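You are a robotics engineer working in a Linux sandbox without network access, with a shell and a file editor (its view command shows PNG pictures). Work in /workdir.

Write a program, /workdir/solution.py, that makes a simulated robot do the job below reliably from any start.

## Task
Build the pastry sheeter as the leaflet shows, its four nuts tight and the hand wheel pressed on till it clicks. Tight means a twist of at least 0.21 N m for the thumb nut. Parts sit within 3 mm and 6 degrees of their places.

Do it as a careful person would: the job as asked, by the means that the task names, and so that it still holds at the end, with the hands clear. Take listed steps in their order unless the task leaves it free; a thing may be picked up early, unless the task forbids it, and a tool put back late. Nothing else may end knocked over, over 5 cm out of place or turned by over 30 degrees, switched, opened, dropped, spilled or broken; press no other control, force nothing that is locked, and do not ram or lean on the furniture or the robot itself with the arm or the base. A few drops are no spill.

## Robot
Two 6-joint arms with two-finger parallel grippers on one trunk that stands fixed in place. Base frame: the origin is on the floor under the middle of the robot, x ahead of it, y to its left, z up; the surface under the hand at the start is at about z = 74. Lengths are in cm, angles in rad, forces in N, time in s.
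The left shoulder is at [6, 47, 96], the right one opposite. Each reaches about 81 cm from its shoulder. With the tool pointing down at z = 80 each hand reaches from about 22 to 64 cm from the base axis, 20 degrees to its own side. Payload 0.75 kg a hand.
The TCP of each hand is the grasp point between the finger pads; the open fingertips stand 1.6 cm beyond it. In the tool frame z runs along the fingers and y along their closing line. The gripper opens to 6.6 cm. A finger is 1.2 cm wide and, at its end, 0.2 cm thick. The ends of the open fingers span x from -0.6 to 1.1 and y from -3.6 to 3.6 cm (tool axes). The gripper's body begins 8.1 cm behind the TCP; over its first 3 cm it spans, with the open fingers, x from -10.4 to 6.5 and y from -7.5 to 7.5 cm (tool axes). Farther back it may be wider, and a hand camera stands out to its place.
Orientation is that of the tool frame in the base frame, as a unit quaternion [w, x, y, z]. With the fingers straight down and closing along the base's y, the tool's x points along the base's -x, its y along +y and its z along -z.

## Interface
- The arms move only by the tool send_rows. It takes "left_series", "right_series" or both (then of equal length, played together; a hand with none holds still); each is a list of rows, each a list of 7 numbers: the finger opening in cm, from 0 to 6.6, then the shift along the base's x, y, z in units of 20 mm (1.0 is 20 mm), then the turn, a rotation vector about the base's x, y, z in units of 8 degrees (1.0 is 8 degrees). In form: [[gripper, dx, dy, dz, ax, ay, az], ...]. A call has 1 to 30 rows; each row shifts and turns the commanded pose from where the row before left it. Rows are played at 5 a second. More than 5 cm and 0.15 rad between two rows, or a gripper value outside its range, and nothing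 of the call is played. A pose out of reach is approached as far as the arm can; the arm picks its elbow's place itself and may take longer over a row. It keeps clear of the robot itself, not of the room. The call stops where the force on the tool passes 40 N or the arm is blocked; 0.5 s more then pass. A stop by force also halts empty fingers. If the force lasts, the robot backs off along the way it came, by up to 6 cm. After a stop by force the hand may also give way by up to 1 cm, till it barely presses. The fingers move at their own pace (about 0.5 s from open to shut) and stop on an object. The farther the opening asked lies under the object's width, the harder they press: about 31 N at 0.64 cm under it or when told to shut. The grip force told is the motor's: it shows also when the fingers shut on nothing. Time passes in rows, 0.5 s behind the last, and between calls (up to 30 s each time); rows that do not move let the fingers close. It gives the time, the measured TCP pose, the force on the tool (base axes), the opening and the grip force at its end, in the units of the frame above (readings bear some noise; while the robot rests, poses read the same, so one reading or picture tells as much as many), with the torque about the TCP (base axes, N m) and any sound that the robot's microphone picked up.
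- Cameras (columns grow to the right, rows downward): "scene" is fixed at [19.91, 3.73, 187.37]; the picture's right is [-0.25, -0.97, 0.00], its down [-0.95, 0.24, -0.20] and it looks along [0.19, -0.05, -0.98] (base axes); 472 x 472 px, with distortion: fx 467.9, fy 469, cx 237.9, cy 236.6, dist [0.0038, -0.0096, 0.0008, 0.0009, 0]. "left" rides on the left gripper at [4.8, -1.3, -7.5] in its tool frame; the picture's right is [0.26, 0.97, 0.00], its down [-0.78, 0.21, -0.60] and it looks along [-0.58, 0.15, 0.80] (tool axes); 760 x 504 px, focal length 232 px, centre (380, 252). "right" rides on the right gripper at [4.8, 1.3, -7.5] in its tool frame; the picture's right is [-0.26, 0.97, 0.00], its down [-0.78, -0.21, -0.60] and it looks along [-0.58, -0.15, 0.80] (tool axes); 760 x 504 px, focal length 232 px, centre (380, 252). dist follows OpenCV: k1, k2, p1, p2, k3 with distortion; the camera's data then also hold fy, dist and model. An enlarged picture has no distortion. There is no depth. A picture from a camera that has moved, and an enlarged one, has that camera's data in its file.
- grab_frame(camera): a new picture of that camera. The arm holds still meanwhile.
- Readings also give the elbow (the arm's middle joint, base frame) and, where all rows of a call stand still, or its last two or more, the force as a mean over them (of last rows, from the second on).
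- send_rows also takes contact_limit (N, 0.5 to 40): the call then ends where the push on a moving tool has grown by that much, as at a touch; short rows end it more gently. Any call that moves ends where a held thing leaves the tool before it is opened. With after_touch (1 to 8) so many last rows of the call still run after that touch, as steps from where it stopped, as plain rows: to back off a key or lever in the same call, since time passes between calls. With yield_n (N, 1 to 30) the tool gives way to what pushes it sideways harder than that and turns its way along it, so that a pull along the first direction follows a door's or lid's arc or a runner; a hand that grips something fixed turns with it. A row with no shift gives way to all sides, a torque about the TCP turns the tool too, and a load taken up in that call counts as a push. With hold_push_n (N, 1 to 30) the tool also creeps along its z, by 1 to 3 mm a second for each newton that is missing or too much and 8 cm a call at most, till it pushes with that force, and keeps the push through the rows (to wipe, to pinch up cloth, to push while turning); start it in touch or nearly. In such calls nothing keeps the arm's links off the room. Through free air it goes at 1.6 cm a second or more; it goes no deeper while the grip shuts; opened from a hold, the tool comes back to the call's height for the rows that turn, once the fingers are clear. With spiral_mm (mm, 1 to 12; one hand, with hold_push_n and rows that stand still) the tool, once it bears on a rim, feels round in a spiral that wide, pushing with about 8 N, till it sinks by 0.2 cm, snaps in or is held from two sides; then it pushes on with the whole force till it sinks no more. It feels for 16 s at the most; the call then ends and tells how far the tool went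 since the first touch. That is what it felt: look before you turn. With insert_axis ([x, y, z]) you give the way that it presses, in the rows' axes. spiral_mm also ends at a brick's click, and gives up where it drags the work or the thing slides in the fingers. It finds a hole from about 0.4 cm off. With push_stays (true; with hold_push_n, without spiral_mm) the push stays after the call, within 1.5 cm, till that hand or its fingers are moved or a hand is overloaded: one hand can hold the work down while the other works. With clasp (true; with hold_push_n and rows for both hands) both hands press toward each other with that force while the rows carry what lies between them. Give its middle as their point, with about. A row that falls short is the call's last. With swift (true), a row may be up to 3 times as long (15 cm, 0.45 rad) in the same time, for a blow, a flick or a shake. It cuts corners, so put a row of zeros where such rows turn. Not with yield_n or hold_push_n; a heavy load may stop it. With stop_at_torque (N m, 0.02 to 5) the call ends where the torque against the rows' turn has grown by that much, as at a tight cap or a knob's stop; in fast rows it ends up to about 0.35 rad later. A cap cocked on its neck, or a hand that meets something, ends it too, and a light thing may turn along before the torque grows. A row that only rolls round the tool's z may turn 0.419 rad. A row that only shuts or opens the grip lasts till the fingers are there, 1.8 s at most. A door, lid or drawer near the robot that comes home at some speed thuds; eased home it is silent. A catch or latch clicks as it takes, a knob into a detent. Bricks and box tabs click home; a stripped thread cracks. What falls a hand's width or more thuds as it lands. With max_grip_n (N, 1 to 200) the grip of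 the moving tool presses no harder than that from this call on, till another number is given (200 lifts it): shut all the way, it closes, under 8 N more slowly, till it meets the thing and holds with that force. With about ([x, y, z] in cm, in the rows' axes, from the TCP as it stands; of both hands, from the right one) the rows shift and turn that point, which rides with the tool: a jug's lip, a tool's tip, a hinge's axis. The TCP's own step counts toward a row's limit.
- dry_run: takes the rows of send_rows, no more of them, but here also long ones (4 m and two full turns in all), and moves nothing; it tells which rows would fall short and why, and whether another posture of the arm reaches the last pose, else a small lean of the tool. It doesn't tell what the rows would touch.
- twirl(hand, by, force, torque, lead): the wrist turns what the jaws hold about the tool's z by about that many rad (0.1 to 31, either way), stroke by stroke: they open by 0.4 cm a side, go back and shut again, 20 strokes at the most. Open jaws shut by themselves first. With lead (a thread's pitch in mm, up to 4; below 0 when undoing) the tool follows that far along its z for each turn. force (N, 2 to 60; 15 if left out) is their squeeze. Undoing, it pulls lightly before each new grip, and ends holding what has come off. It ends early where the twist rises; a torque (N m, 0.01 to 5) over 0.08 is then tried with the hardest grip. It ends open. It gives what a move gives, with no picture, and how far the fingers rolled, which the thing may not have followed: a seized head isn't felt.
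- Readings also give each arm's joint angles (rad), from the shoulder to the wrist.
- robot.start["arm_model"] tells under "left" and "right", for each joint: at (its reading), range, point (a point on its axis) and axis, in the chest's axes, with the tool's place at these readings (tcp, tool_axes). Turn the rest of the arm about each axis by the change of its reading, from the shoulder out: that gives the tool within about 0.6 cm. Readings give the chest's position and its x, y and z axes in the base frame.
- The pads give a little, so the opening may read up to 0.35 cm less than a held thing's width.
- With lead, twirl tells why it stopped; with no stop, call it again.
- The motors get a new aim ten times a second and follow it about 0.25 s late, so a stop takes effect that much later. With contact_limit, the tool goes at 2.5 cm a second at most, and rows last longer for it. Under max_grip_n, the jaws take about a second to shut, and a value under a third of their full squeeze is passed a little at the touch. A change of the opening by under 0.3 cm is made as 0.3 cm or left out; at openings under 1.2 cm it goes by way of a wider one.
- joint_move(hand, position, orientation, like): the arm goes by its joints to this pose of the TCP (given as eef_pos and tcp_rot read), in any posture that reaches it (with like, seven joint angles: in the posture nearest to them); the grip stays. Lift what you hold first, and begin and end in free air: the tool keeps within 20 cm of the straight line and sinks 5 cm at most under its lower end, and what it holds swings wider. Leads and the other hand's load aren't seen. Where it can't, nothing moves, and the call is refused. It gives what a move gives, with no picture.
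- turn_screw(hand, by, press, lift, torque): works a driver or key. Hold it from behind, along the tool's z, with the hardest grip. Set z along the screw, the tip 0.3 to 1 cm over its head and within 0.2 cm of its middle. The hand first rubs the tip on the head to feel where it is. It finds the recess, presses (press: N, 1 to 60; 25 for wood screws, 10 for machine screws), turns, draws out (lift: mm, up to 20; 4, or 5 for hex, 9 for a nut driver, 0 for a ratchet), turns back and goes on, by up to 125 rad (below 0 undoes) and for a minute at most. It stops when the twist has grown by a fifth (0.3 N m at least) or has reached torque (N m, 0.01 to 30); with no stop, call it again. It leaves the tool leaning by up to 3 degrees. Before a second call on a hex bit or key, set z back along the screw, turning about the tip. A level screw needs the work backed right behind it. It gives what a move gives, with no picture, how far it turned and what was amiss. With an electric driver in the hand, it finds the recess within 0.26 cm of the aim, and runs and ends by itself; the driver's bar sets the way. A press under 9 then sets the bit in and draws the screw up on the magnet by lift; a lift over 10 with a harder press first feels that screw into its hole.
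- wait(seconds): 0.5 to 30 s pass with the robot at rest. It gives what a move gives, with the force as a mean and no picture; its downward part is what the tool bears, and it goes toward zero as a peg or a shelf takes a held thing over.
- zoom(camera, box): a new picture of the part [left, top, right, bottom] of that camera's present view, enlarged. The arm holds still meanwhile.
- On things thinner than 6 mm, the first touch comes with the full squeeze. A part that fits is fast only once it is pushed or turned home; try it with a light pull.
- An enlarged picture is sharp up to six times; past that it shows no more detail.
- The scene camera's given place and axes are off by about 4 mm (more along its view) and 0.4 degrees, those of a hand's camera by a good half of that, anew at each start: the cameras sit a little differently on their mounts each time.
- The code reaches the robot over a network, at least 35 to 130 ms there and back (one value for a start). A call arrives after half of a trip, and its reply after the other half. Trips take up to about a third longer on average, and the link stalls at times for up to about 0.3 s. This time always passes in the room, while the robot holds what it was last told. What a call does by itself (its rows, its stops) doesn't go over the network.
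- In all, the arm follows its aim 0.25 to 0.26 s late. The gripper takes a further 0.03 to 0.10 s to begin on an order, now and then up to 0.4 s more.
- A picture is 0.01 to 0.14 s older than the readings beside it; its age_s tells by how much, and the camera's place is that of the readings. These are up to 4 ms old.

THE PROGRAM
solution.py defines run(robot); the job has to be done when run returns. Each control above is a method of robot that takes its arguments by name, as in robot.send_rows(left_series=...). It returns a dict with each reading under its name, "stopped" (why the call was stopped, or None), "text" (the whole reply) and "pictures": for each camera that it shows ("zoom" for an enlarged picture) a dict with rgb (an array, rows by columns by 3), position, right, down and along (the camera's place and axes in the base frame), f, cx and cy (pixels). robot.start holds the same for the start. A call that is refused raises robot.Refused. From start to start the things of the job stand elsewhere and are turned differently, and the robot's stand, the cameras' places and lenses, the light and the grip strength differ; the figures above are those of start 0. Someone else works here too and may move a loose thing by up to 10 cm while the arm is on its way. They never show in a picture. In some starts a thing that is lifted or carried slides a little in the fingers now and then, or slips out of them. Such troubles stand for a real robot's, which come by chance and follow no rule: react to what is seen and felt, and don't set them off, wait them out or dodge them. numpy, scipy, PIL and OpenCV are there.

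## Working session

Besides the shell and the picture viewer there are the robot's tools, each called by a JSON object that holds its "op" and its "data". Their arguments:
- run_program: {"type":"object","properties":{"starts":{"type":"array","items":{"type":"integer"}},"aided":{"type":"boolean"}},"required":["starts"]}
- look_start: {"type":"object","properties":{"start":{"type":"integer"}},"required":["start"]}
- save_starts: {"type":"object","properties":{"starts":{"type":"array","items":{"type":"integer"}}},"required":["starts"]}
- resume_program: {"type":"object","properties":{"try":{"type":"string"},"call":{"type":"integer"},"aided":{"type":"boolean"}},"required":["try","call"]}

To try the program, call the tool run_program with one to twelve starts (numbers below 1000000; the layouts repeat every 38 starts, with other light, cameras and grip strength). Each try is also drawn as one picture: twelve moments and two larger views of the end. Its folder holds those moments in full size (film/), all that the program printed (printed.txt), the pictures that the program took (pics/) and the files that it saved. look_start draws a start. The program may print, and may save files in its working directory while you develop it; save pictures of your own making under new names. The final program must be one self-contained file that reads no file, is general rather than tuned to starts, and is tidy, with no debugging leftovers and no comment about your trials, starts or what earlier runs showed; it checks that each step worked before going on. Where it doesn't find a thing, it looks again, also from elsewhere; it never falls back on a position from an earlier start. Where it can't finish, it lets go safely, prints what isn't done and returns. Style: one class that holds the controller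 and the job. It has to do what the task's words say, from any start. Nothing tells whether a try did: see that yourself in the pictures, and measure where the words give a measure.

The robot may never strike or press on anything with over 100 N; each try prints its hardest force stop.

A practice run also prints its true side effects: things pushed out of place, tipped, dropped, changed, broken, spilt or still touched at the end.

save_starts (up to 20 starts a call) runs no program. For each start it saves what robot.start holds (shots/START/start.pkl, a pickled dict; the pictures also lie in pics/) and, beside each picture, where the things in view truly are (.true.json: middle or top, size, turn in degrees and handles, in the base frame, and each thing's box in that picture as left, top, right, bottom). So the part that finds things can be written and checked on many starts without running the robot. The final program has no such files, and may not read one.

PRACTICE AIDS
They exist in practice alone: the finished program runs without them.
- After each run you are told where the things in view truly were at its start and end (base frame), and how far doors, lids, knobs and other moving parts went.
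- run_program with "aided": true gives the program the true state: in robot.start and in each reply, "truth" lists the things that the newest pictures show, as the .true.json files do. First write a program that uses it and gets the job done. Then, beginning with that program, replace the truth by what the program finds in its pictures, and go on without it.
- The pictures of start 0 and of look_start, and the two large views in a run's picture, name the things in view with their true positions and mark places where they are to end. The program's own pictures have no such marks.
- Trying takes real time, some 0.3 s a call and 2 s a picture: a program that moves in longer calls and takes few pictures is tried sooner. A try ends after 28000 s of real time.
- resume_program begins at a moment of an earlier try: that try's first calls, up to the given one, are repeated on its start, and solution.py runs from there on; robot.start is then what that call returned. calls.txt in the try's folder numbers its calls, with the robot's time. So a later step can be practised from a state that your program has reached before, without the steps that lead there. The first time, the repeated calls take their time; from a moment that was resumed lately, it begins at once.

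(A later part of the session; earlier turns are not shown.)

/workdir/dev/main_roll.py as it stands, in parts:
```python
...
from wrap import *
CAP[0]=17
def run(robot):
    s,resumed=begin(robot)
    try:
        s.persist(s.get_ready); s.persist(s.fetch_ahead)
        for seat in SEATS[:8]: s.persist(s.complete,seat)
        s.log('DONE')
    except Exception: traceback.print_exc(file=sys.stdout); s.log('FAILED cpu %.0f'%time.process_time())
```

```bash
cd /workdir && export OMP_NUM_THREADS=1 OPENBLAS_NUM_THREADS=1 && cat > dev/bright.py <<'E'
import cv2,numpy as np,glob,sys
R={}
for d in glob.glob('/workdir/shots/*/pics')+glob.glob('/workdir/runs/06*/pics'):
    k=int(d.split('/')[-2].split('start')[-1]); o=[]
    for c in ('right','left','scene'):
        im=cv2.imread(f'{d}/000_{c}.png'); o+=[(im.min(2)>246).mean(),np.percentile(im.min(2),90)]
    R[k]=o
print(len(R))
for k,o in sorted(R.items(),key=lambda t:-t[1][0])[:14]: print(k,k%38,'R %.3f %.0f L %.3f %.0f S %.3f %.0f'%tuple(o))
print('left');
for k,o in sorted(R.items(),key=lambda t:-t[1][2])[:5]: print(k,k%38,'R %.3f %.0f L %.3f %.0f S %.3f %.0f'%tuple(o))
print('scene');
for k,o in sorted(R.items(),key=lambda t:-t[1][4])[:5]: print(k,k%38,'R %.3f %.0f L %.3f %.0f S %.3f %.0f'%tuple(o))
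E
python dev/bright.py; cd dev; time (ls ../runs | grep '^06[012]_start' | xargs -P4 -n1 python replay.py)
```

```text
76
669094 28 R 0.339 255 L 0.001 183 S 0.000 171
14 14 R 0.083 235 L 0.028 206 S 0.002 196
23 23 R 0.077 228 L 0.009 191 S 0.028 208
3862 24 R 0.045 211 L 0.000 164 S 0.013 203
29 29 R 0.032 182 L 0.032 207 S 0.001 176
137206 26 R 0.022 200 L 0.000 159 S 0.006 192
9 9 R 0.022 203 L 0.000 188 S 0.037 221
5015 37 R 0.019 198 L 0.055 209 S 0.000 164
2 2 R 0.018 204 L 0.013 209 S 0.015 214
22 22 R 0.017 210 L 0.003 181 S 0.018 196
754526 36 R 0.017 190 L 0.000 192 S 0.007 199
30 30 R 0.015 208 L 0.003 196 S 0.059 212
20640 6 R 0.014 193 L 0.000 144 S 0.017 177
34 34 R 0.014 189 L 0.000 143 S 0.015 182
left
13 13 R 0.014 198 L 0.085 238 S 0.000 181
5015 37 R 0.019 198 L 0.055 209 S 0.000 164
28 28 R 0.000 178 L 0.043 212 S 0.000 163
29 29 R 0.032 182 L 0.032 207 S 0.001 176
14 14 R 0.083 235 L 0.028 206 S 0.002 196
scene
5007 29 R 0.013 193 L 0.000 183 S 0.070 215
30 30 R 0.015 208 L 0.003 196 S 0.059 212
33 33 R 0.008 194 L 0.001 191 S 0.045 223
36 36 R 0.000 169 L 0.000 181 S 0.041 196
9 9 R 0.022 203 L 0.000 188 S 0.037 221
060_start57631 br(43,-19)0.75 do(45,44)0.77 do(54,44)0.74 lo(26,39)0.48?0.3 sh(34,40)0.45?0.9 ha(57,-16)0.75 re(27,-13)0.81 re(28,-17)0.78 bl(26,-3)0.79 bl(27,3)0.72 wh(30,-29)0.77 wh(29,-23)0.68 do(44,-4)0.90 do(59,-29)0.74 th(25,8)0.86 th(35,-4)0.84 th(31,14)0.84 th(25,17)0.83
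060_start732520 br(45,-30)0.71 do(50,27)0.77 do(59,27)0.74 sh(39,25)0.49?0.1 lo(31,26)0.47?0.6 ha(59,-18)0.68 re(33,-33)0.73 re(32,-28)0.71 bl(33,-19)0.71 bl(33,-8)0.68 wh(36,-43)0.75 wh(32,-37)0.72 do(55,-29)0.82 do(56,-39)0.80 th(30,-2)0.77 th(37,1)0.77 th(36,9)0.74 th(36,-13)0.73
060_start253995 br(41,-29)0.71 do(46,30)0.70 do(55,30)0.67 lo(27,33)0.57 sh(35,33)0.56 ha(51,-23)0.71 re(28,-28)0.77 re(25,-24)0.64 bl(29,-15)0.74 bl(63,-16)0.62 wh(31,-38)0.87 wh(27,-2)0.82 do(62,-28)0.86 do(59,3)0.82 th(24,8)0.73 th(34,18)0.70 th(46,19)0.70 th(29,3)0.69
060_start242483 br(40,-45)0.78 do(46,11)0.74 do(55,12)0.69 sh(34,12)0.52 lo(27,12)0.46?0.7 ha(51,-55)0.79 re(25,-30)0.80 re(37,-32)0.80 bl(57,-30)0.80 bl(27,-42)0.76 wh(28,-59)0.75 wh(31,-50)0.74 do(64,-45)0.84 do(57,-38)0.77 th(57,-12)0.85 th(30,-5)0.84 th(51,-1)0.81 th(27,-22)0.81
061_start238781 br(43,-22)0.68 do(45,33)0.84 do(54,33)0.76 lo(27,39)0.52 sh(35,40)0.50?0.0 ha(62,-20)0.66 re(29,-23)0.80 re(42,-8)0.77 bl(26,11)0.76 bl(29,-14)0.72 wh(31,-28)0.79 wh(31,-33)0.78 do(57,4)0.80 do(53,-9)0.76 th(23,-7)0.82 th(42,22)0.81 th(56,15)0.81 th(25,2)0.78
061_start496950 br(44,-29)0.71 do(51,28)0.83 do(60,29)0.78 lo(33,25)0.57 sh(40,26)0.53 ha(70,-30)0.71 re(32,-33)0.84 re(31,-28)0.82 bl(62,-18)0.81 bl(31,-23)0.80 wh(62,-30)0.75 wh(33,-39)0.75 do(60,-41)0.88 do(60,3)0.86 th(34,8)0.81 th(33,-4)0.81 th(34,-13)0.80 th(44,12)0.77
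061_start726741 br(40,-23)0.67 do(46,30)0.82 do(55,29)0.75 sh(32,31)0.54 lo(25,31)0.53 ha(56,-19)0.63 re(26,-31)0.80 re(29,-23)0.75 bl(31,-7)0.79 bl(27,-16)0.71 wh(26,-39)0.77 wh(52,-32)0.69 do(60,-31)0.78 do(57,-12)0.77 th(29,12)0.85 th(41,-7)0.80 th(27,-2)0.76 th(42,19)0.75
061_start740123 br(46,-18)0.70 do(51,36)0.67 do(60,34)0.63 sh(38,41)0.53 lo(31,42)0.51 ha(57,-24)0.71 re(33,-16)0.77 re(31,-11)0.76 bl(45,-5)0.71 bl(62,11)0.68 wh(32,-23)0.82 wh(31,-29)0.69 do(55,-5)0.79 do(34,-7)0.77 th(29,10)0.78 th(31,22)0.74 th(32,16)0.74 th(39,26)0.69
062_start137206 br(39,-25)0.68 do(45,32)0.68 do(54,32)0.63 sh(34,30)0.46?0.9 lo(26,32)0.44?1.1 ha(65,-29)0.67 re(25,-23)0.72 re(26,-28)0.61 bl(29,-12)0.64 bl(29,-18)0.62 wh(27,-38)0.75 wh(28,-32)0.73 do(44,-10)0.83 do(59,-6)0.78 th(53,-12)0.77 th(26,9)0.74 th(25,-6)0.74 th(29,1)0.74
062_start20640 br(40,-26)0.69 do(44,33)0.83 do(53,31)0.79 lo(26,28)0.48?0.3 sh(34,28)0.47?0.5 ha(65,-29)0.77 re(51,-17)0.78 re(28,-29)0.75 bl(26,-12)0.79 bl(28,-21)0.76 wh(26,-36)0.75 wh(51,-37)0.72 do(60,-19)0.85 do(56,17)0.81 th(58,1)0.86 th(29,9)0.81 th(25,-7)0.78 th(26,-2)0.77
062_start669094 br(41,-37)0.75 do(46,23)0.75 do(55,23)0.70 sh(34,24)0.48?0.3 lo(26,24)0.43?1.4 ha(57,-40)0.73 re(30,-28)0.77 re(32,-36)0.76 bl(52,-34)0.74 bl(26,-23)0.71 wh(26,-48)0.73 wh(29,-43)0.70 do(53,-28)0.81 do(59,-23)0.74 th(44,-23)0.85 th(26,-1)0.81 th(28,-10)0.81 th(29,7)0.80
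062_start754526 br(40,-35)0.64 do(45,23)0.74 do(54,21)0.71 sh(33,21)0.54 lo(25,21)0.51 ha(50,-37)0.68 re(26,-38)0.76 re(61,-10)0.73 bl(35,-18)0.70 bl(26,-30)0.66 wh(29,-42)0.91 wh(29,-46)0.89 do(55,-30)0.84 do(62,-26)0.78 th(25,-17)0.77 th(32,-12)0.73 th(28,-4)0.72 th(26,-10)0.72
real	2m5.862s
user	4m0.507s
sys	0m3.432s
```

{"op": "save_starts", "data": {"starts": [900001,900002,900003,900004,900005,900006,900007,900008,900009,900010,900011,900012,900013,900014,900015,900016,900017,900018,900019,900020]}}

```text
shots/900001: start.pkl, pics/000_scene.true.json, pics/000_right.true.json, pics/000_left.true.json
shots/900002: start.pkl, pics/000_scene.true.json, pics/000_right.true.json, pics/000_left.true.json
shots/900003: start.pkl, pics/000_scene.true.json, pics/000_right.true.json, pics/000_left.true.json
shots/900004: start.pkl, pics/000_scene.true.json, pics/000_right.true.json, pics/000_left.true.json
shots/900005: start.pkl, pics/000_scene.true.json, pics/000_right.true.json, pics/000_left.true.json
shots/900006: start.pkl, pics/000_scene.true.json, pics/000_right.true.json, pics/000_left.true.json
shots/900007: start.pkl, pics/000_scene.true.json, pics/000_right.true.json, pics/000_left.true.json
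shots/900008: start.pkl, pics/000_scene.true.json, pics/000_right.true.json, pics/000_left.true.json
shots/900009: start.pkl, pics/000_scene.true.json, pics/000_right.true.json, pics/000_left.true.json
shots/900010: start.pkl, pics/000_scene.true.json, pics/000_right.true.json, pics/000_left.true.json
shots/900011: start.pkl, pics/000_scene.true.json, pics/000_right.true.json, pics/000_left.true.json
shots/900012: start.pkl, pics/000_scene.true.json, pics/000_right.true.json, pics/000_left.true.json
shots/900013: start.pkl, pics/000_scene.true.json, pics/000_right.true.json, pics/000_left.true.json
shots/900014: start.pkl, pics/000_scene.true.json, pics/000_right.true.json, pics/000_left.true.json
shots/900015: start.pkl, pics/000_scene.true.json, pics/000_right.true.json, pics/000_left.true.json
shots/900016: start.pkl, pics/000_scene.true.json, pics/000_right.true.json, pics/000_left.true.json
shots/900017: start.pkl, pics/000_scene.true.json, pics/000_right.true.json, pics/000_left.true.json
shots/900018: start.pkl, pics/000_scene.true.json, pics/000_right.true.json, pics/000_left.true.json
shots/900019: start.pkl, pics/000_scene.true.json, pics/000_right.true.json, pics/000_left.true.json
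shots/900020: start.pkl, pics/000_scene.true.json, pics/000_right.true.json, pics/000_left.true.json
```

```bash
cd /workdir && python dev/bright.py; sed -e 's/SEATS\[:8\]/SEATS[:13]/' -e 's/CAP\[0\]=17/CAP[0]=27/' dev/main_roll.py > dev/main_glare.py; cp dev/main_glare.py solution.py; ls dev/resume.txt; touch dev/keepviews; cat solution.py
```

```text
96
669094 28 R 0.339 255 L 0.001 183 S 0.000 171
14 14 R 0.083 235 L 0.028 206 S 0.002 196
23 23 R 0.077 228 L 0.009 191 S 0.028 208
3862 24 R 0.045 211 L 0.000 164 S 0.013 203
29 29 R 0.032 182 L 0.032 207 S 0.001 176
137206 26 R 0.022 200 L 0.000 159 S 0.006 192
9 9 R 0.022 203 L 0.000 188 S 0.037 221
5015 37 R 0.019 198 L 0.055 209 S 0.000 164
2 2 R 0.018 204 L 0.013 209 S 0.015 214
22 22 R 0.017 210 L 0.003 181 S 0.018 196
754526 36 R 0.017 190 L 0.000 192 S 0.007 199
30 30 R 0.015 208 L 0.003 196 S 0.059 212
20640 6 R 0.014 193 L 0.000 144 S 0.017 177
34 34 R 0.014 189 L 0.000 143 S 0.015 182
left
900006 14 R 0.000 164 L 0.109 249 S 0.004 179
13 13 R 0.014 198 L 0.085 238 S 0.000 181
5015 37 R 0.019 198 L 0.055 209 S 0.000 164
28 28 R 0.000 178 L 0.043 212 S 0.000 163
900014 22 R 0.002 195 L 0.039 203 S 0.046 202
scene
5007 29 R 0.013 193 L 0.000 183 S 0.070 215
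30 30 R 0.015 208 L 0.003 196 S 0.059 212
900017 25 R 0.000 159 L 0.006 186 S 0.048 197
900014 22 R 0.002 195 L 0.039 203 S 0.046 202
33 33 R 0.008 194 L 0.001 191 S 0.045 223
import os; os.environ['OMP_NUM_THREADS']=os.environ['OPENBLAS_NUM_THREADS']='1'
import sys; sys.path.insert(0,'/workdir/dev')
from wrap import *
CAP[0]=27
def run(robot):
    s,resumed=begin(robot)
    try:
        s.persist(s.get_ready); s.persist(s.fetch_ahead)
        for seat in SEATS[:13]: s.persist(s.complete,seat)
        s.log('DONE')
    except Exception: traceback.print_exc(file=sys.stdout); s.log('FAILED cpu %.0f'%time.process_time())ls: cannot access 'dev/resume.txt': No such file or directory
```

{"op": "run_program", "data": {"starts": [669094,900006,14,13]}}

```text
start 669094: the program ran to its end; ended at 756 s after 541 calls; force stops 0; side effects: none; picture: runs/064_start669094/film.png
truly, at the start (base frame, cm): sheeter base middle [42.0, -7.5, 81.1], turned -90.0 degrees; black bearing block middle [26.1, -23.1, 76.1], turned -90.0 degrees; black bearing block middle [51.7, -33.7, 76.1], turned 95.0 degrees; red bearing block middle [31.6, -36.0, 76.2], turned -169.0 degrees; red bearing block middle [29.6, -27.4, 76.2], turned 94.0 degrees; white bearing block middle [29.2, -43.0, 75.2], turned -96.0 degrees; white bearing block middle [26.0, -47.7, 75.2], turned -91.0 degrees; long-axle roller middle [26.3, 22.5, 77.0], turned -179.0 degrees; short-axle roller middle [33.8, 24.2, 77.0], turned -179.0 degrees; steel dough bed middle [45.6, 22.6, 75.4], turned -86.0 degrees; yellow dough guide middle [59.3, -23.0, 74.9], turned 89.0 degrees; steel dough bed middle [54.6, 23.3, 75.4], turned -86.0 degrees; yellow dough guide middle [52.8, -28.1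, 74.9], turned -79.0 degrees; bridge plate middle [40.5, -37.0, 75.5], turned -97.0 degrees; thumb nut middle [25.7, -1.0, 74.7], turned 60.0 degrees; thumb nut middle [29.1, 6.9, 74.7], turned 60.0 degrees
truly, at the end (base frame, cm): sheeter base middle [42.0, -7.5, 81.1], turned -90.0 degrees; black bearing block middle [41.9, 1.3, 77.5], turned 89.0 degrees; black bearing block middle [42.0, -16.2, 77.5], turned -90.0 degrees; red bearing block middle [42.0, 1.3, 81.8], turned -90.0 degrees; red bearing block middle [42.1, -16.4, 81.8], turned 90.0 degrees; white bearing block middle [42.1, -16.2, 85.2], turned 90.0 degrees; white bearing block middle [42.0, 1.3, 85.2], turned 90.0 degrees; long-axle roller middle [42.0, -9.0, 79.6], turned 0.0 degrees; short-axle roller middle [42.1, -7.6, 84.0], turned 0.0 degrees; steel dough bed middle [36.4, -7.5, 81.2], turned 90.0 degrees; yellow dough guide middle [36.4, -1.5, 82.4], turned 90.0 degrees; steel dough bed middle [47.6, -7.4, 81.2], turned -90.0 degrees; yellow dough guide middle [36.4, -13.6, 82.4], turned -90.0 degrees; bridge plate middle [42.0, -7.5, 87.9], turned 90.0 degrees; thumb nut middle [25.7, -1.0, 74.7], turned 60.0 degrees; thumb nut middle [29.1, 6.9, 74.7], turned 60.0 degrees

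start 900006: the program ran to its end; ended at 764 s after 513 calls; force stops 0; side effects: none; picture: runs/064_start900006/film.png
truly, at the start (base frame, cm): sheeter base middle [41.5, 3.1, 81.1], turned -87.0 degrees; black bearing block middle [26.4, -12.0, 76.1], turned -66.0 degrees; black bearing block middle [28.5, -17.5, 76.1], turned -90.0 degrees; red bearing block middle [26.7, -22.4, 76.2], turned -79.0 degrees; red bearing block middle [28.5, -27.5, 76.2], turned -90.0 degrees; white bearing block middle [28.4, -32.6, 75.2], turned -93.0 degrees; white bearing block middle [29.5, -37.1, 75.2], turned -93.0 degrees; long-axle roller middle [27.3, 32.3, 77.0], turned -176.0 degrees; short-axle roller middle [34.8, 34.3, 77.0], turned -176.0 degrees; steel dough bed middle [44.9, 33.5, 75.4], turned -92.0 degrees; yellow dough guide middle [49.2, -15.3, 74.9], turned 15.0 degrees; steel dough bed middle [53.9, 33.3, 75.4], turned -92.0 degrees; yellow dough guide middle [53.2, -12.9, 74.9], turned -177.0 degrees; bridge plate middle [40.7, -21.7, 75.5], turned -92.0 degrees; thumb nut middle [28.0, 11.9, 74.7], turned 152.0 degrees; thumb nut middle [52.7, 18.0, 74.7], turned -82.0 degrees
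truly, at the end (base frame, cm): sheeter base middle [41.5, 3.1, 81.1], turned -87.0 degrees; black bearing block middle [41.9, -5.6, 77.5], turned 93.0 degrees; black bearing block middle [41.0, 11.9, 77.5], turned 93.0 degrees; red bearing block middle [41.9, -5.7, 81.8], turned 93.0 degrees; red bearing block middle [41.1, 11.9, 81.8], turned -87.0 degrees; white bearing block middle [41.9, -5.7, 85.2], turned 93.0 degrees; white bearing block middle [41.0, 11.9, 85.2], turned 93.0 degrees; long-axle roller middle [41.5, 1.5, 79.6], turned -177.0 degrees; short-axle roller middle [41.5, 3.2, 84.0], turned 3.0 degrees; steel dough bed middle [35.9, 2.9, 81.2], turned 93.0 degrees; yellow dough guide middle [36.3, -3.1, 82.4], turned -87.0 degrees; steel dough bed middle [47.1, 3.3, 81.2], turned 93.0 degrees; yellow dough guide middle [35.7, 8.8, 82.4], turned -87.0 degrees; bridge plate middle [41.4, 3.1, 87.9], turned -87.0 degrees; thumb nut middle [28.0, 11.9, 74.7], turned 152.0 degrees; thumb nut middle [52.7, 18.0, 74.7], turned -82.0 degrees

start 14: the program ran to its end; ended at 731 s after 518 calls; force stops 0; side effects: none; picture: runs/064_start14/film.png
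truly, at the start (base frame, cm): sheeter base middle [41.5, 3.1, 81.1], turned -87.0 degrees; black bearing block middle [26.4, -12.0, 76.1], turned -66.0 degrees; black bearing block middle [28.5, -17.5, 76.1], turned -90.0 degrees; red bearing block middle [26.7, -22.4, 76.2], turned -79.0 degrees; red bearing block middle [28.5, -27.5, 76.2], turned -90.0 degrees; white bearing block middle [28.4, -32.6, 75.2], turned -93.0 degrees; white bearing block middle [29.5, -37.1, 75.2], turned -93.0 degrees; long-axle roller middle [27.3, 32.3, 77.0], turned -176.0 degrees; short-axle roller middle [34.8, 34.3, 77.0], turned -176.0 degrees; steel dough bed middle [44.9, 33.5, 75.4], turned -92.0 degrees; yellow dough guide middle [49.2, -15.3, 74.9], turned 15.0 degrees; steel dough bed middle [53.9, 33.3, 75.4], turned -92.0 degrees; yellow dough guide middle [53.2, -12.9, 74.9], turned -177.0 degrees; bridge plate middle [40.7, -21.7, 75.5], turned -92.0 degrees; thumb nut middle [28.0, 11.9, 74.7], turned 152.0 degrees; thumb nut middle [52.7, 18.0, 74.7], turned -82.0 degrees
truly, at the end (base frame, cm): sheeter base middle [41.5, 3.1, 81.1], turned -87.0 degrees; black bearing block middle [41.9, -5.7, 77.5], turned 92.0 degrees; black bearing block middle [41.1, 11.9, 77.5], turned -88.0 degrees; red bearing block middle [41.9, -5.7, 81.8], turned 93.0 degrees; red bearing block middle [41.1, 11.9, 81.8], turned -87.0 degrees; white bearing block middle [41.0, 12.0, 85.2], turned 93.0 degrees; long-axle roller middle [41.6, 1.6, 79.6], turned -177.0 degrees; short-axle roller middle [41.5, 2.9, 84.0], turned -177.0 degrees; steel dough bed middle [46.9, 3.4, 81.2], turned 93.0 degrees; yellow dough guide middle [36.2, -3.2, 82.4], turned -87.0 degrees; steel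 dough bed middle [36.0, 2.8, 81.2], turned 93.0 degrees; yellow dough guide middle [35.6, 8.8, 82.4], turned -87.0 degrees; bridge plate middle [41.5, 3.1, 87.9], turned -87.0 degrees; thumb nut middle [28.0, 11.9, 74.7], turned 152.0 degrees; thumb nut middle [52.7, 18.0, 74.7], turned -82.0 degrees; thumb nut middle [56.8, 8.4, 74.7], turned 124.0 degrees

start 13: the program ran to its end; ended at 742 s after 499 calls; force stops 0; side effects: none; picture: runs/064_start13/film.png
truly, at the start (base frame, cm): sheeter base middle [42.6, -8.3, 81.1], turned -87.0 degrees; black bearing block middle [25.5, -20.9, 76.1], turned -25.0 degrees; black bearing block middle [38.9, -25.7, 76.1], turned -92.0 degrees; red bearing block middle [28.7, -31.8, 76.2], turned -81.0 degrees; red bearing block middle [28.1, -36.2, 76.2], turned -92.0 degrees; white bearing block middle [27.4, -41.9, 75.2], turned -103.0 degrees; white bearing block middle [28.6, -48.7, 75.2], turned -92.0 degrees; long-axle roller middle [26.5, 19.3, 77.0], turned -170.0 degrees; short-axle roller middle [33.7, 22.1, 77.0], turned -170.0 degrees; steel dough bed middle [44.4, 18.3, 75.4], turned -78.0 degrees; yellow dough guide middle [47.3, -24.6, 74.9], turned -172.0 degrees; steel dough bed middle [53.2, 20.2, 75.4], turned -78.0 degrees; yellow dough guide middle [54.3, -24.2, 74.9], turned -175.0 degrees; bridge plate middle [39.3, -39.6, 75.5], turned -94.0 degrees; thumb nut middle [24.9, -7.4, 74.7], turned 93.0 degrees; thumb nut middle [57.6, -7.8, 74.7], turned 148.0 degrees
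truly, at the end (base frame, cm): sheeter base middle [42.6, -8.3, 81.1], turned -87.0 degrees; black bearing block middle [42.1, 0.4, 77.5], turned 93.0 degrees; red bearing block middle [42.2, 0.5, 81.8], turned 93.0 degrees; long-axle roller middle [42.7, -10.0, 79.6], turned -177.0 degrees; short-axle roller middle [42.7, -8.5, 84.0], turned 3.0 degrees; steel dough bed middle [37.1, -8.6, 81.2], turned -87.0 degrees; yellow dough guide middle [36.9, -2.5, 82.4], turned 93.0 degrees; steel dough bed middle [48.1, -8.1, 81.2], turned -87.0 degrees; yellow dough guide middle [37.5, -14.6, 82.4], turned 92.0 degrees; bridge plate middle [42.6, -8.4, 87.9], turned 93.0 degrees; thumb nut middle [24.9, -7.4, 74.7], turned 93.0 degrees; thumb nut middle [23.9, -0.1, 74.7], turned -117.0 degrees; thumb nut middle [28.3, -12.3, 74.7], turned 22.0 degrees; thumb nut middle [37.3, 6.7, 74.7], turned -7.0 degrees; hand wheel middle [52.5, -39.3, 76.5], turned -126.0 degrees; sheeter leaflet middle [74.0, -5.1, 87.3], turned -83.0 degrees
```

```bash
cd /workdir && cp dev/job.py solution.py; rm -f dev/keepviews; for k in 669094 900006 14 13; do echo == $k; grep -E "Trouble|DONE|FAILED|HEARD|STOP" runs/064_start$k/log.txt | cut -c1-110; grep -E " (sight|feel|check_seated) " runs/064_start$k/log.txt | awk '{for(i=1;i<=NF;i++) if($i=="sc"){s=$(i+1); if(s<0.56) printf "%s %s %s %s; ", $1,$2,$3,s}}'; echo; done; grep -E "white|bridge" runs/064_start669094/log.txt | cut -c1-120
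```

```text
== 669094
   STOP 475 send_rows stopped in row 2 (right hand): it sank and bears again, or is held from two sides; the c
541 m15 DONE
317 sight long-axle 0.53; 319 sight long-axle 0.41; 326 feel long-axle 0.48; 416 sight short-axl 0.53; 418 sight short-axl 0.54; 427 feel short-axl 0.55; 461 feel white 0.55; 495 feel white 0.44; 496 feel white 0.43; 497 feel white 0.46; 533 feel bridge 0.47; 534 feel bridge 0.50; 
== 900006
   STOP 479 send_rows stopped in row 2 (left hand): it sank and bears again, or is held from two sides; the co
513 m14 DONE

== 14
   STOP 398 send_rows stopped in row 2 (left hand): it sank and bears again, or is held from two sides; the co
   STOP 484 send_rows stopped in row 2 (left hand): it sank and bears again, or is held from two sides; the co
518 m13 DONE
188 sight black 0.55; 194 feel black 0.47; 195 feel black 0.51; 
== 13
499 m13 DONE
245 check_seated black 0.54; 397 sight short-axl 0.55; 410 feel short-axl 0.54; 419 check_seated short-axl 0.52; 
446 m11 plan white block 0s cost 2.4 right -3.2/+5 
    452 sight white blo sc 0.58 n 118 mm[ 3.3 -1.3  1.3] deg[-0.   0.2  0.5]
    454 sight white blo sc 0.69 n 149 mm[ 0.4 -0.1 -0.3] deg[ 0.1 -0.1 -0.1]
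    461 feel white blo sc 0.55 n 119 mm[ 0.8 -0.1 -0.6] deg[-0.1 -2.1 -0.1]
461 m12 plan white block 0s cost 1.1 right -3.2/+3 
    466 feel white blo sc 0.61 n 117 mm[0.4 0.3 1.1] deg[ 0.8 -1.3 -0.4]
    477 feel white blo sc 0.71 n 107 mm[0.5 0.2 3.9] deg[ 0.6 -3.7  0.2]
    480 check_seated white blo sc 0.73 n 150 mm[0.2 0.5 1.5] deg[-0.3 -0.7  0.1]
480 m13 plan white block 0s cost 4.6 right -3.2/+20 
    486 sight white blo sc 0.66 n 159 mm[ 3.1 -1.8  2.4] deg[0.1 0.1 0.2]
    488 sight white blo sc 0.68 n 165 mm[-0.4 -0.3 -0.6] deg[0.3 0.6 0. ]
    495 feel white blo sc 0.44 n 133 mm[ 1.2  0.3 -1.7] deg[-0.4 -1.9 -0.4]
    496 feel white blo sc 0.43 n 133 mm[ 1.3  0.3 -1.6] deg[-0.2 -2.2 -0.4]
    497 feel white blo sc 0.46 n 130 mm[ 1.6  0.3 -1.3] deg[-0.1 -3.1 -0.5]
497 m14 plan white block 0s cost 2.0 right -3.2/+17 
    502 feel white blo sc 0.74 n 135 mm[-1.2 -0.2 -0.1] deg[-0.2  2.8  0.4]
    505 feel white blo sc 0.73 n 137 mm[-0.1  0.3 -0.4] deg[-0.3 -0.1 -0.1]
    515 check_seated white blo sc 0.79 n 151 mm[1.  0.8 1.3] deg[ 0.8 -0.7 -0.2]
515 m14 plan bridge plate 0s cost 1.3 right +0.0/+0 
    520 sight bridge pl sc 0.74 n 220 mm[ 0.2  2.1 -1. ] deg[-0.2  0.1  0.1]
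    522 sight bridge pl sc 0.64 n 218 mm[ 1.1 -0.2 -0.2] deg[-0.4  0.3 -0.2]
    528 feel bridge pl sc 0.61 n 191 mm[-0.8 -0.4  0.4] deg[ 0.  -0.4  0.1]
528 m14 plan bridge plate 0s cost 0.4 right +0.1/-0 
    533 feel bridge pl sc 0.47 n 199 mm[-0.5 -0.9 -1.2] deg[ 0.   1.8 -0.6]
    534 feel bridge pl sc 0.50 n 200 mm[-0.4 -1.  -1.6] deg[ 0.3  1.8 -0.5]
    541 check_seated bridge pl sc 0.61 n 209 mm[ 0.3  0.  -1.4] deg[ 0.5 -0.4  0.4]
```

```bash
cd /workdir && cp dev/job.py dev/final_v2.py && md5sum solution.py dev/job.py && python -m pyflakes solution.py 2>&1 | head; grep -n -E "open\(|import os|pickle|json|/workdir" solution.py; for d in runs/06[012]_start*; do a=$(stat -c %Y $d/pics/000_scene.png); b=$(stat -c %Y $d/film.png); echo $d $(( (b-a)/60 )) min $(wc -l < $d/calls.txt) calls; done; nproc
```

```text
a5f792dc488f9eb5da0fd6a89f513558  solution.py
a5f792dc488f9eb5da0fd6a89f513558  dev/job.py
python3.13: No module named pyflakes
runs/060_start242483 0 min 1120 calls
runs/060_start253995 0 min 1366 calls
runs/060_start57631 0 min 1633 calls
runs/060_start732520 0 min 1572 calls
runs/061_start238781 0 min 1180 calls
runs/061_start496950 0 min 1254 calls
runs/061_start726741 0 min 1474 calls
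runs/061_start740123 0 min 1386 calls
runs/062_start137206 0 min 1203 calls
runs/062_start20640 0 min 1114 calls
runs/062_start669094 0 min 951 calls
runs/062_start754526 0 min 1187 calls
2
```

{"op": "run_program", "data": {"starts": [751385,573602,441119,631962]}}

```text
start 751385: the program ran to its end; ended at 2092 s after 1214 calls; force stops 1, the hardest at 40 N; side effects: none; picture: runs/065_start751385/film.png
truly, at the start (base frame, cm): sheeter base middle [46.9, 2.2, 81.1], turned -91.0 degrees; black bearing block middle [46.5, -12.8, 76.1], turned -87.0 degrees; black bearing block middle [34.2, -18.8, 76.1], turned -98.0 degrees; red bearing block middle [33.0, -13.1, 76.2], turned -96.0 degrees; red bearing block middle [33.9, -26.5, 76.2], turned -110.0 degrees; white bearing block middle [32.7, -33.3, 75.2], turned -86.0 degrees; white bearing block middle [30.7, -38.5, 75.2], turned -80.0 degrees; long-axle roller middle [32.1, 28.6, 77.0], turned -178.0 degrees; short-axle roller middle [39.7, 30.4, 77.0], turned -178.0 degrees; steel dough bed middle [51.4, 34.5, 75.4], turned -104.0 degrees; yellow dough guide middle [61.5, -5.6, 74.9], turned 102.0 degrees; steel dough bed middle [60.1, 32.4, 75.4], turned -104.0 degrees; yellow dough guide middle [63.7, -23.2, 74.9], turned 172.0 degrees; bridge plate middle [44.7, -27.6, 75.5], turned -85.0 degrees; thumb nut middle [29.6, 3.0, 74.7], turned 147.0 degrees; thumb nut middle [46.7, 21.3, 74.7], turned -178.0 degrees
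truly, at the end (base frame, cm): sheeter base middle [46.9, 2.2, 81.1], turned -91.0 degrees; black bearing block middle [47.0, 11.0, 77.5], turned 90.0 degrees; black bearing block middle [46.8, -6.5, 77.5], turned 89.0 degrees; red bearing block middle [47.0, 11.0, 81.8], turned -91.0 degrees; red bearing block middle [46.8, -6.6, 81.8], turned -91.0 degrees; white bearing block middle [46.9, -6.6, 85.2], turned 89.0 degrees; white bearing block middle [47.0, 11.1, 85.2], turned -90.0 degrees; long-axle roller middle [46.8, 0.8, 79.6], turned 179.0 degrees; short-axle roller middle [46.9, 2.1, 83.9], turned -1.0 degrees; steel dough bed middle [52.5, 2.2, 81.2], turned 90.0 degrees; yellow dough guide middle [41.4, -3.7, 82.4], turned 90.0 degrees; steel dough bed middle [41.3, 2.3, 81.2], turned -91.0 degrees; yellow dough guide middle [41.4, 8.2, 82.4], turned -90.0 degrees; bridge plate middle [46.9, 2.3, 87.9], turned -91.0 degrees; thumb nut middle [44.0, -6.6, 87.7], turned 122.0 degrees; thumb nut middle [44.2, 11.0, 87.7], turned -40.0 degrees
Trouble: the bridge plate is not where it was
The sheeter is built.

start 573602: the program ran to its end; ended at 2347 s after 1423 calls; force stops 1, the hardest at 40 N; side effects: none; picture: runs/065_start573602/film.png
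truly, at the start (base frame, cm): sheeter base middle [47.0, 7.5, 81.1], turned -90.0 degrees; black bearing block middle [30.8, -8.4, 76.1], turned -79.0 degrees; black bearing block middle [66.5, -25.1, 76.1], turned -169.0 degrees; red bearing block middle [31.0, -14.2, 76.2], turned -103.0 degrees; red bearing block middle [34.0, -20.3, 76.2], turned -96.0 degrees; white bearing block middle [30.2, -26.0, 75.2], turned -93.0 degrees; white bearing block middle [31.0, -32.7, 75.2], turned -90.0 degrees; long-axle roller middle [32.8, 36.5, 77.0], turned -179.0 degrees; short-axle roller middle [40.4, 38.0, 77.0], turned -179.0 degrees; steel dough bed middle [51.2, 35.3, 75.4], turned -90.0 degrees; yellow dough guide middle [61.0, -20.6, 74.9], turned -177.0 degrees; steel dough bed middle [60.2, 35.4, 75.4], turned -90.0 degrees; yellow dough guide middle [57.8, -11.6, 74.9], turned 79.0 degrees; bridge plate middle [44.0, -15.5, 75.5], turned -89.0 degrees; thumb nut middle [31.6, 18.2, 74.7], turned 22.0 degrees; thumb nut middle [62.3, 8.9, 74.7], turned 119.0 degrees
truly, at the end (base frame, cm): sheeter base middle [47.0, 7.5, 81.1], turned -90.0 degrees; black bearing block middle [46.9, -1.4, 77.5], turned 89.0 degrees; black bearing block middle [47.0, 16.3, 77.5], turned -90.0 degrees; red bearing block middle [47.0, 16.3, 81.8], turned 90.0 degrees; red bearing block middle [47.0, -1.4, 81.8], turned 90.0 degrees; white bearing block middle [47.0, -1.3, 85.2], turned 89.0 degrees; long-axle roller middle [46.9, 6.1, 79.6], turned 180.0 degrees; short-axle roller middle [47.0, 7.3, 83.9], turned 0.0 degrees; steel dough bed middle [52.4, 7.5, 81.2], turned 90.0 degrees; yellow dough guide middle [41.5, 13.4, 82.4], turned -90.0 degrees; steel dough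 bed middle [41.4, 7.6, 81.2], turned -90.0 degrees; yellow dough guide middle [41.4, 1.4, 82.4], turned 90.0 degrees; bridge plate middle [46.9, 7.4, 87.9], turned -90.0 degrees; thumb nut middle [49.8, 16.3, 87.7], turned 111.0 degrees; thumb nut middle [49.8, -1.3, 87.7], turned -99.0 degrees; thumb nut middle [44.2, 16.3, 87.7], turned 146.0 degrees
Trouble: the dough bed has missed its pins
The sheeter is built.

start 441119: the program ran to its end; ended at 2222 s after 1296 calls; force stops 1, the hardest at 40 N; side effects: none; picture: runs/065_start441119/film.png
truly, at the start (base frame, cm): sheeter base middle [46.1, -0.3, 81.1], turned -87.0 degrees; black bearing block middle [28.7, -13.5, 76.1], turned -93.0 degrees; black bearing block middle [27.2, -18.1, 76.1], turned -91.0 degrees; red bearing block middle [28.2, -23.4, 76.2], turned -87.0 degrees; red bearing block middle [25.8, -28.0, 76.2], turned -82.0 degrees; white bearing block middle [26.4, -32.6, 75.2], turned -88.0 degrees; white bearing block middle [28.5, -36.9, 75.2], turned -88.0 degrees; long-axle roller middle [28.2, 28.7, 77.0], turned -180.0 degrees; short-axle roller middle [35.8, 30.2, 77.0], turned -180.0 degrees; steel dough bed middle [44.7, 23.7, 75.4], turned -93.0 degrees; yellow dough guide middle [56.9, -27.1, 74.9], turned 143.0 degrees; steel dough bed middle [53.7, 23.3, 75.4], turned -93.0 degrees; yellow dough guide middle [52.4, -19.7, 74.9], turned 32.0 degrees; bridge plate middle [39.9, -26.3, 75.5], turned -84.0 degrees; thumb nut middle [24.1, 5.8, 74.7], turned -102.0 degrees; thumb nut middle [29.2, -8.3, 74.7], turned -150.0 degrees
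truly, at the end (base frame, cm): sheeter base middle [46.1, -0.3, 81.1], turned -87.0 degrees; black bearing block middle [45.6, 8.5, 77.5], turned -86.0 degrees; black bearing block middle [46.5, -9.1, 77.5], turned 93.0 degrees; red bearing block middle [45.7, 8.5, 81.8], turned 93.0 degrees; red bearing block middle [46.6, -9.1, 81.8], turned 93.0 degrees; white bearing block middle [45.7, 8.5, 85.2], turned -86.0 degrees; white bearing block middle [46.6, -9.1, 85.2], turned 93.0 degrees; long-axle roller middle [46.2, -1.6, 79.6], turned -177.0 degrees; short-axle roller middle [46.2, -0.3, 83.9], turned -177.0 degrees; steel dough bed middle [51.5, 0.0, 81.2], turned -87.0 degrees; yellow dough guide middle [41.0, -6.5, 82.4], turned 93.0 degrees; steel dough bed middle [40.6, -0.6, 81.2], turned -87.0 degrees; yellow dough guide middle [40.3, 5.4, 82.4], turned 94.0 degrees; bridge plate middle [46.1, -0.3, 87.9], turned 93.0 degrees; thumb nut middle [42.8, 8.4, 87.7], turned 45.0 degrees; thumb nut middle [43.8, -9.2, 87.7], turned 84.0 degrees
Trouble: the hand wheel has missed the axle
Trouble: the hand wheel has missed the axle
Trouble: the hand wheel has missed the axle
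The sheeter is built.

start 631962: the program ran to its end; ended at 2332 s after 1403 calls; force stops 1, the hardest at 40 N; side effects: none; picture: runs/065_start631962/film.png
truly, at the start (base frame, cm): sheeter base middle [50.1, 1.2, 81.1], turned -93.0 degrees; black bearing block middle [43.3, -14.9, 76.1], turned -86.0 degrees; black bearing block middle [33.7, -19.0, 76.1], turned 94.0 degrees; red bearing block middle [63.3, -15.7, 76.2], turned 141.0 degrees; red bearing block middle [50.2, -43.5, 76.2], turned -86.0 degrees; white bearing block middle [34.5, -33.5, 75.2], turned -79.0 degrees; white bearing block middle [30.8, -39.9, 75.2], turned -61.0 degrees; long-axle roller middle [30.9, 26.6, 77.0], turned 169.0 degrees; short-axle roller middle [38.6, 26.6, 77.0], turned 169.0 degrees; steel dough bed middle [49.5, 29.0, 75.4], turned -101.0 degrees; yellow dough guide middle [72.1, -26.2, 74.9], turned -121.0 degrees; steel dough bed middle [58.3, 27.3, 75.4], turned -101.0 degrees; yellow dough guide middle [56.9, -16.3, 74.9], turned -7.0 degrees; bridge plate middle [45.5, -30.0, 75.5], turned -90.0 degrees; thumb nut middle [35.3, 9.9, 74.7], turned -98.0 degrees; thumb nut middle [30.5, 1.8, 74.7], turned 69.0 degrees
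truly, at the end (base frame, cm): sheeter base middle [50.1, 1.2, 81.1], turned -93.0 degrees; black bearing block middle [50.6, 10.0, 77.5], turned 87.0 degrees; black bearing block middle [49.6, -7.6, 77.5], turned -93.0 degrees; red bearing block middle [50.6, 10.1, 81.8], turned -93.0 degrees; red bearing block middle [49.7, -7.6, 81.8], turned 87.0 degrees; white bearing block middle [49.7, -7.5, 85.2], turned 86.0 degrees; white bearing block middle [50.6, 10.1, 85.2], turned -93.0 degrees; long-axle roller middle [50.0, -0.1, 79.6], turned -3.0 degrees; short-axle roller middle [50.1, 1.1, 83.9], turned -3.0 degrees; steel dough bed middle [55.6, 1.0, 81.2], turned 87.0 degrees; yellow dough guide middle [44.3, -4.5, 82.4], turned -93.0 degrees; steel dough bed middle [44.6, 1.4, 81.2], turned -93.0 degrees; yellow dough guide middle [44.8, 7.6, 82.4], turned 87.0 degrees; bridge plate middle [50.0, 1.2, 87.9], turned -93.0 degrees; thumb nut middle [53.3, 9.9, 87.7], turned -62.0 degrees; thumb nut middle [52.4, -7.7, 87.7], turned -70.0 degrees
The sheeter is built.
```

```bash
cd /workdir; cat dev/ends.py; ls runs/065_start441119 runs/065_start441119/film; python dev/ends.py 065_start751385 065_start573602 065_start441119 065_start631962; for d in runs/065_*; do echo $d; grep -n -i -E "stop|force" $d/calls.txt | tail -3; tail -22 $d/calls.txt | awk '{printf "%s:%s ", $1,$4}'; echo; done
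```

```text
import sys,cv2,numpy as np
ims=[]
for r in sys.argv[1:]:
    im=cv2.imread('/workdir/runs/%s/film/'%r+sorted(__import__('os').listdir('/workdir/runs/%s/film'%r))[-1]); h,w=im.shape[:2]
    ims.append(cv2.resize(im[int(.08*h):int(.66*h),int(.1*w):int(.9*w)],(640,464),interpolation=cv2.INTER_CUBIC))
while len(ims)%2: ims.append(0*ims[0])
cv2.imwrite('/tmp/m.png',np.vstack([np.hstack(ims[i:i+2]) for i in range(0,len(ims),2)]))
runs/065_start441119:
calls.txt
film
film.png
pics
printed.txt
solution.py

runs/065_start441119/film:
00_0s.png
01_53s.png
02_114s.png
03_232s.png
04_360s.png
05_552s.png
06_762s.png
07_941s.png
08_1161s.png
09_1596s.png
10_1971s.png
11_2222s.png
runs/065_start441119
1275:zoom 1276:send_rows 1277:send_rows 1278:zoom 1279:zoom 1280:zoom 1281:send_rows 1282:send_rows 1283:send_rows 1284:send_rows 1285:send_rows 1286:send_rows 1287:send_rows 1288:send_rows 1289:send_rows 1290:send_rows 1291:send_rows 1292:send_rows 1293:send_rows 1294:send_rows 1295:send_rows 1296:joint_move 
runs/065_start573602
1402:send_rows 1403:send_rows 1404:send_rows 1405:send_rows 1406:send_rows 1407:zoom 1408:send_rows 1409:send_rows 1410:send_rows 1411:zoom 1412:zoom 1413:send_rows 1414:send_rows 1415:send_rows 1416:send_rows 1417:send_rows 1418:send_rows 1419:send_rows 1420:send_rows 1421:send_rows 1422:send_rows 1423:joint_move 
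runs/065_start631962
1382:send_rows 1383:send_rows 1384:send_rows 1385:zoom 1386:send_rows 1387:send_rows 1388:send_rows 1389:zoom 1390:zoom 1391:send_rows 1392:send_rows 1393:send_rows 1394:send_rows 1395:send_rows 1396:send_rows 1397:send_rows 1398:send_rows 1399:send_rows 1400:send_rows 1401:send_rows 1402:send_rows 1403:joint_move 
runs/065_start751385
1193:send_rows 1194:send_rows 1195:send_rows 1196:send_rows 1197:send_rows 1198:zoom 1199:send_rows 1200:send_rows 1201:send_rows 1202:zoom 1203:zoom 1204:send_rows 1205:send_rows 1206:send_rows 1207:send_rows 1208:send_rows 1209:send_rows 1210:send_rows 1211:send_rows 1212:send_rows 1213:send_rows 1214:joint_move 
```

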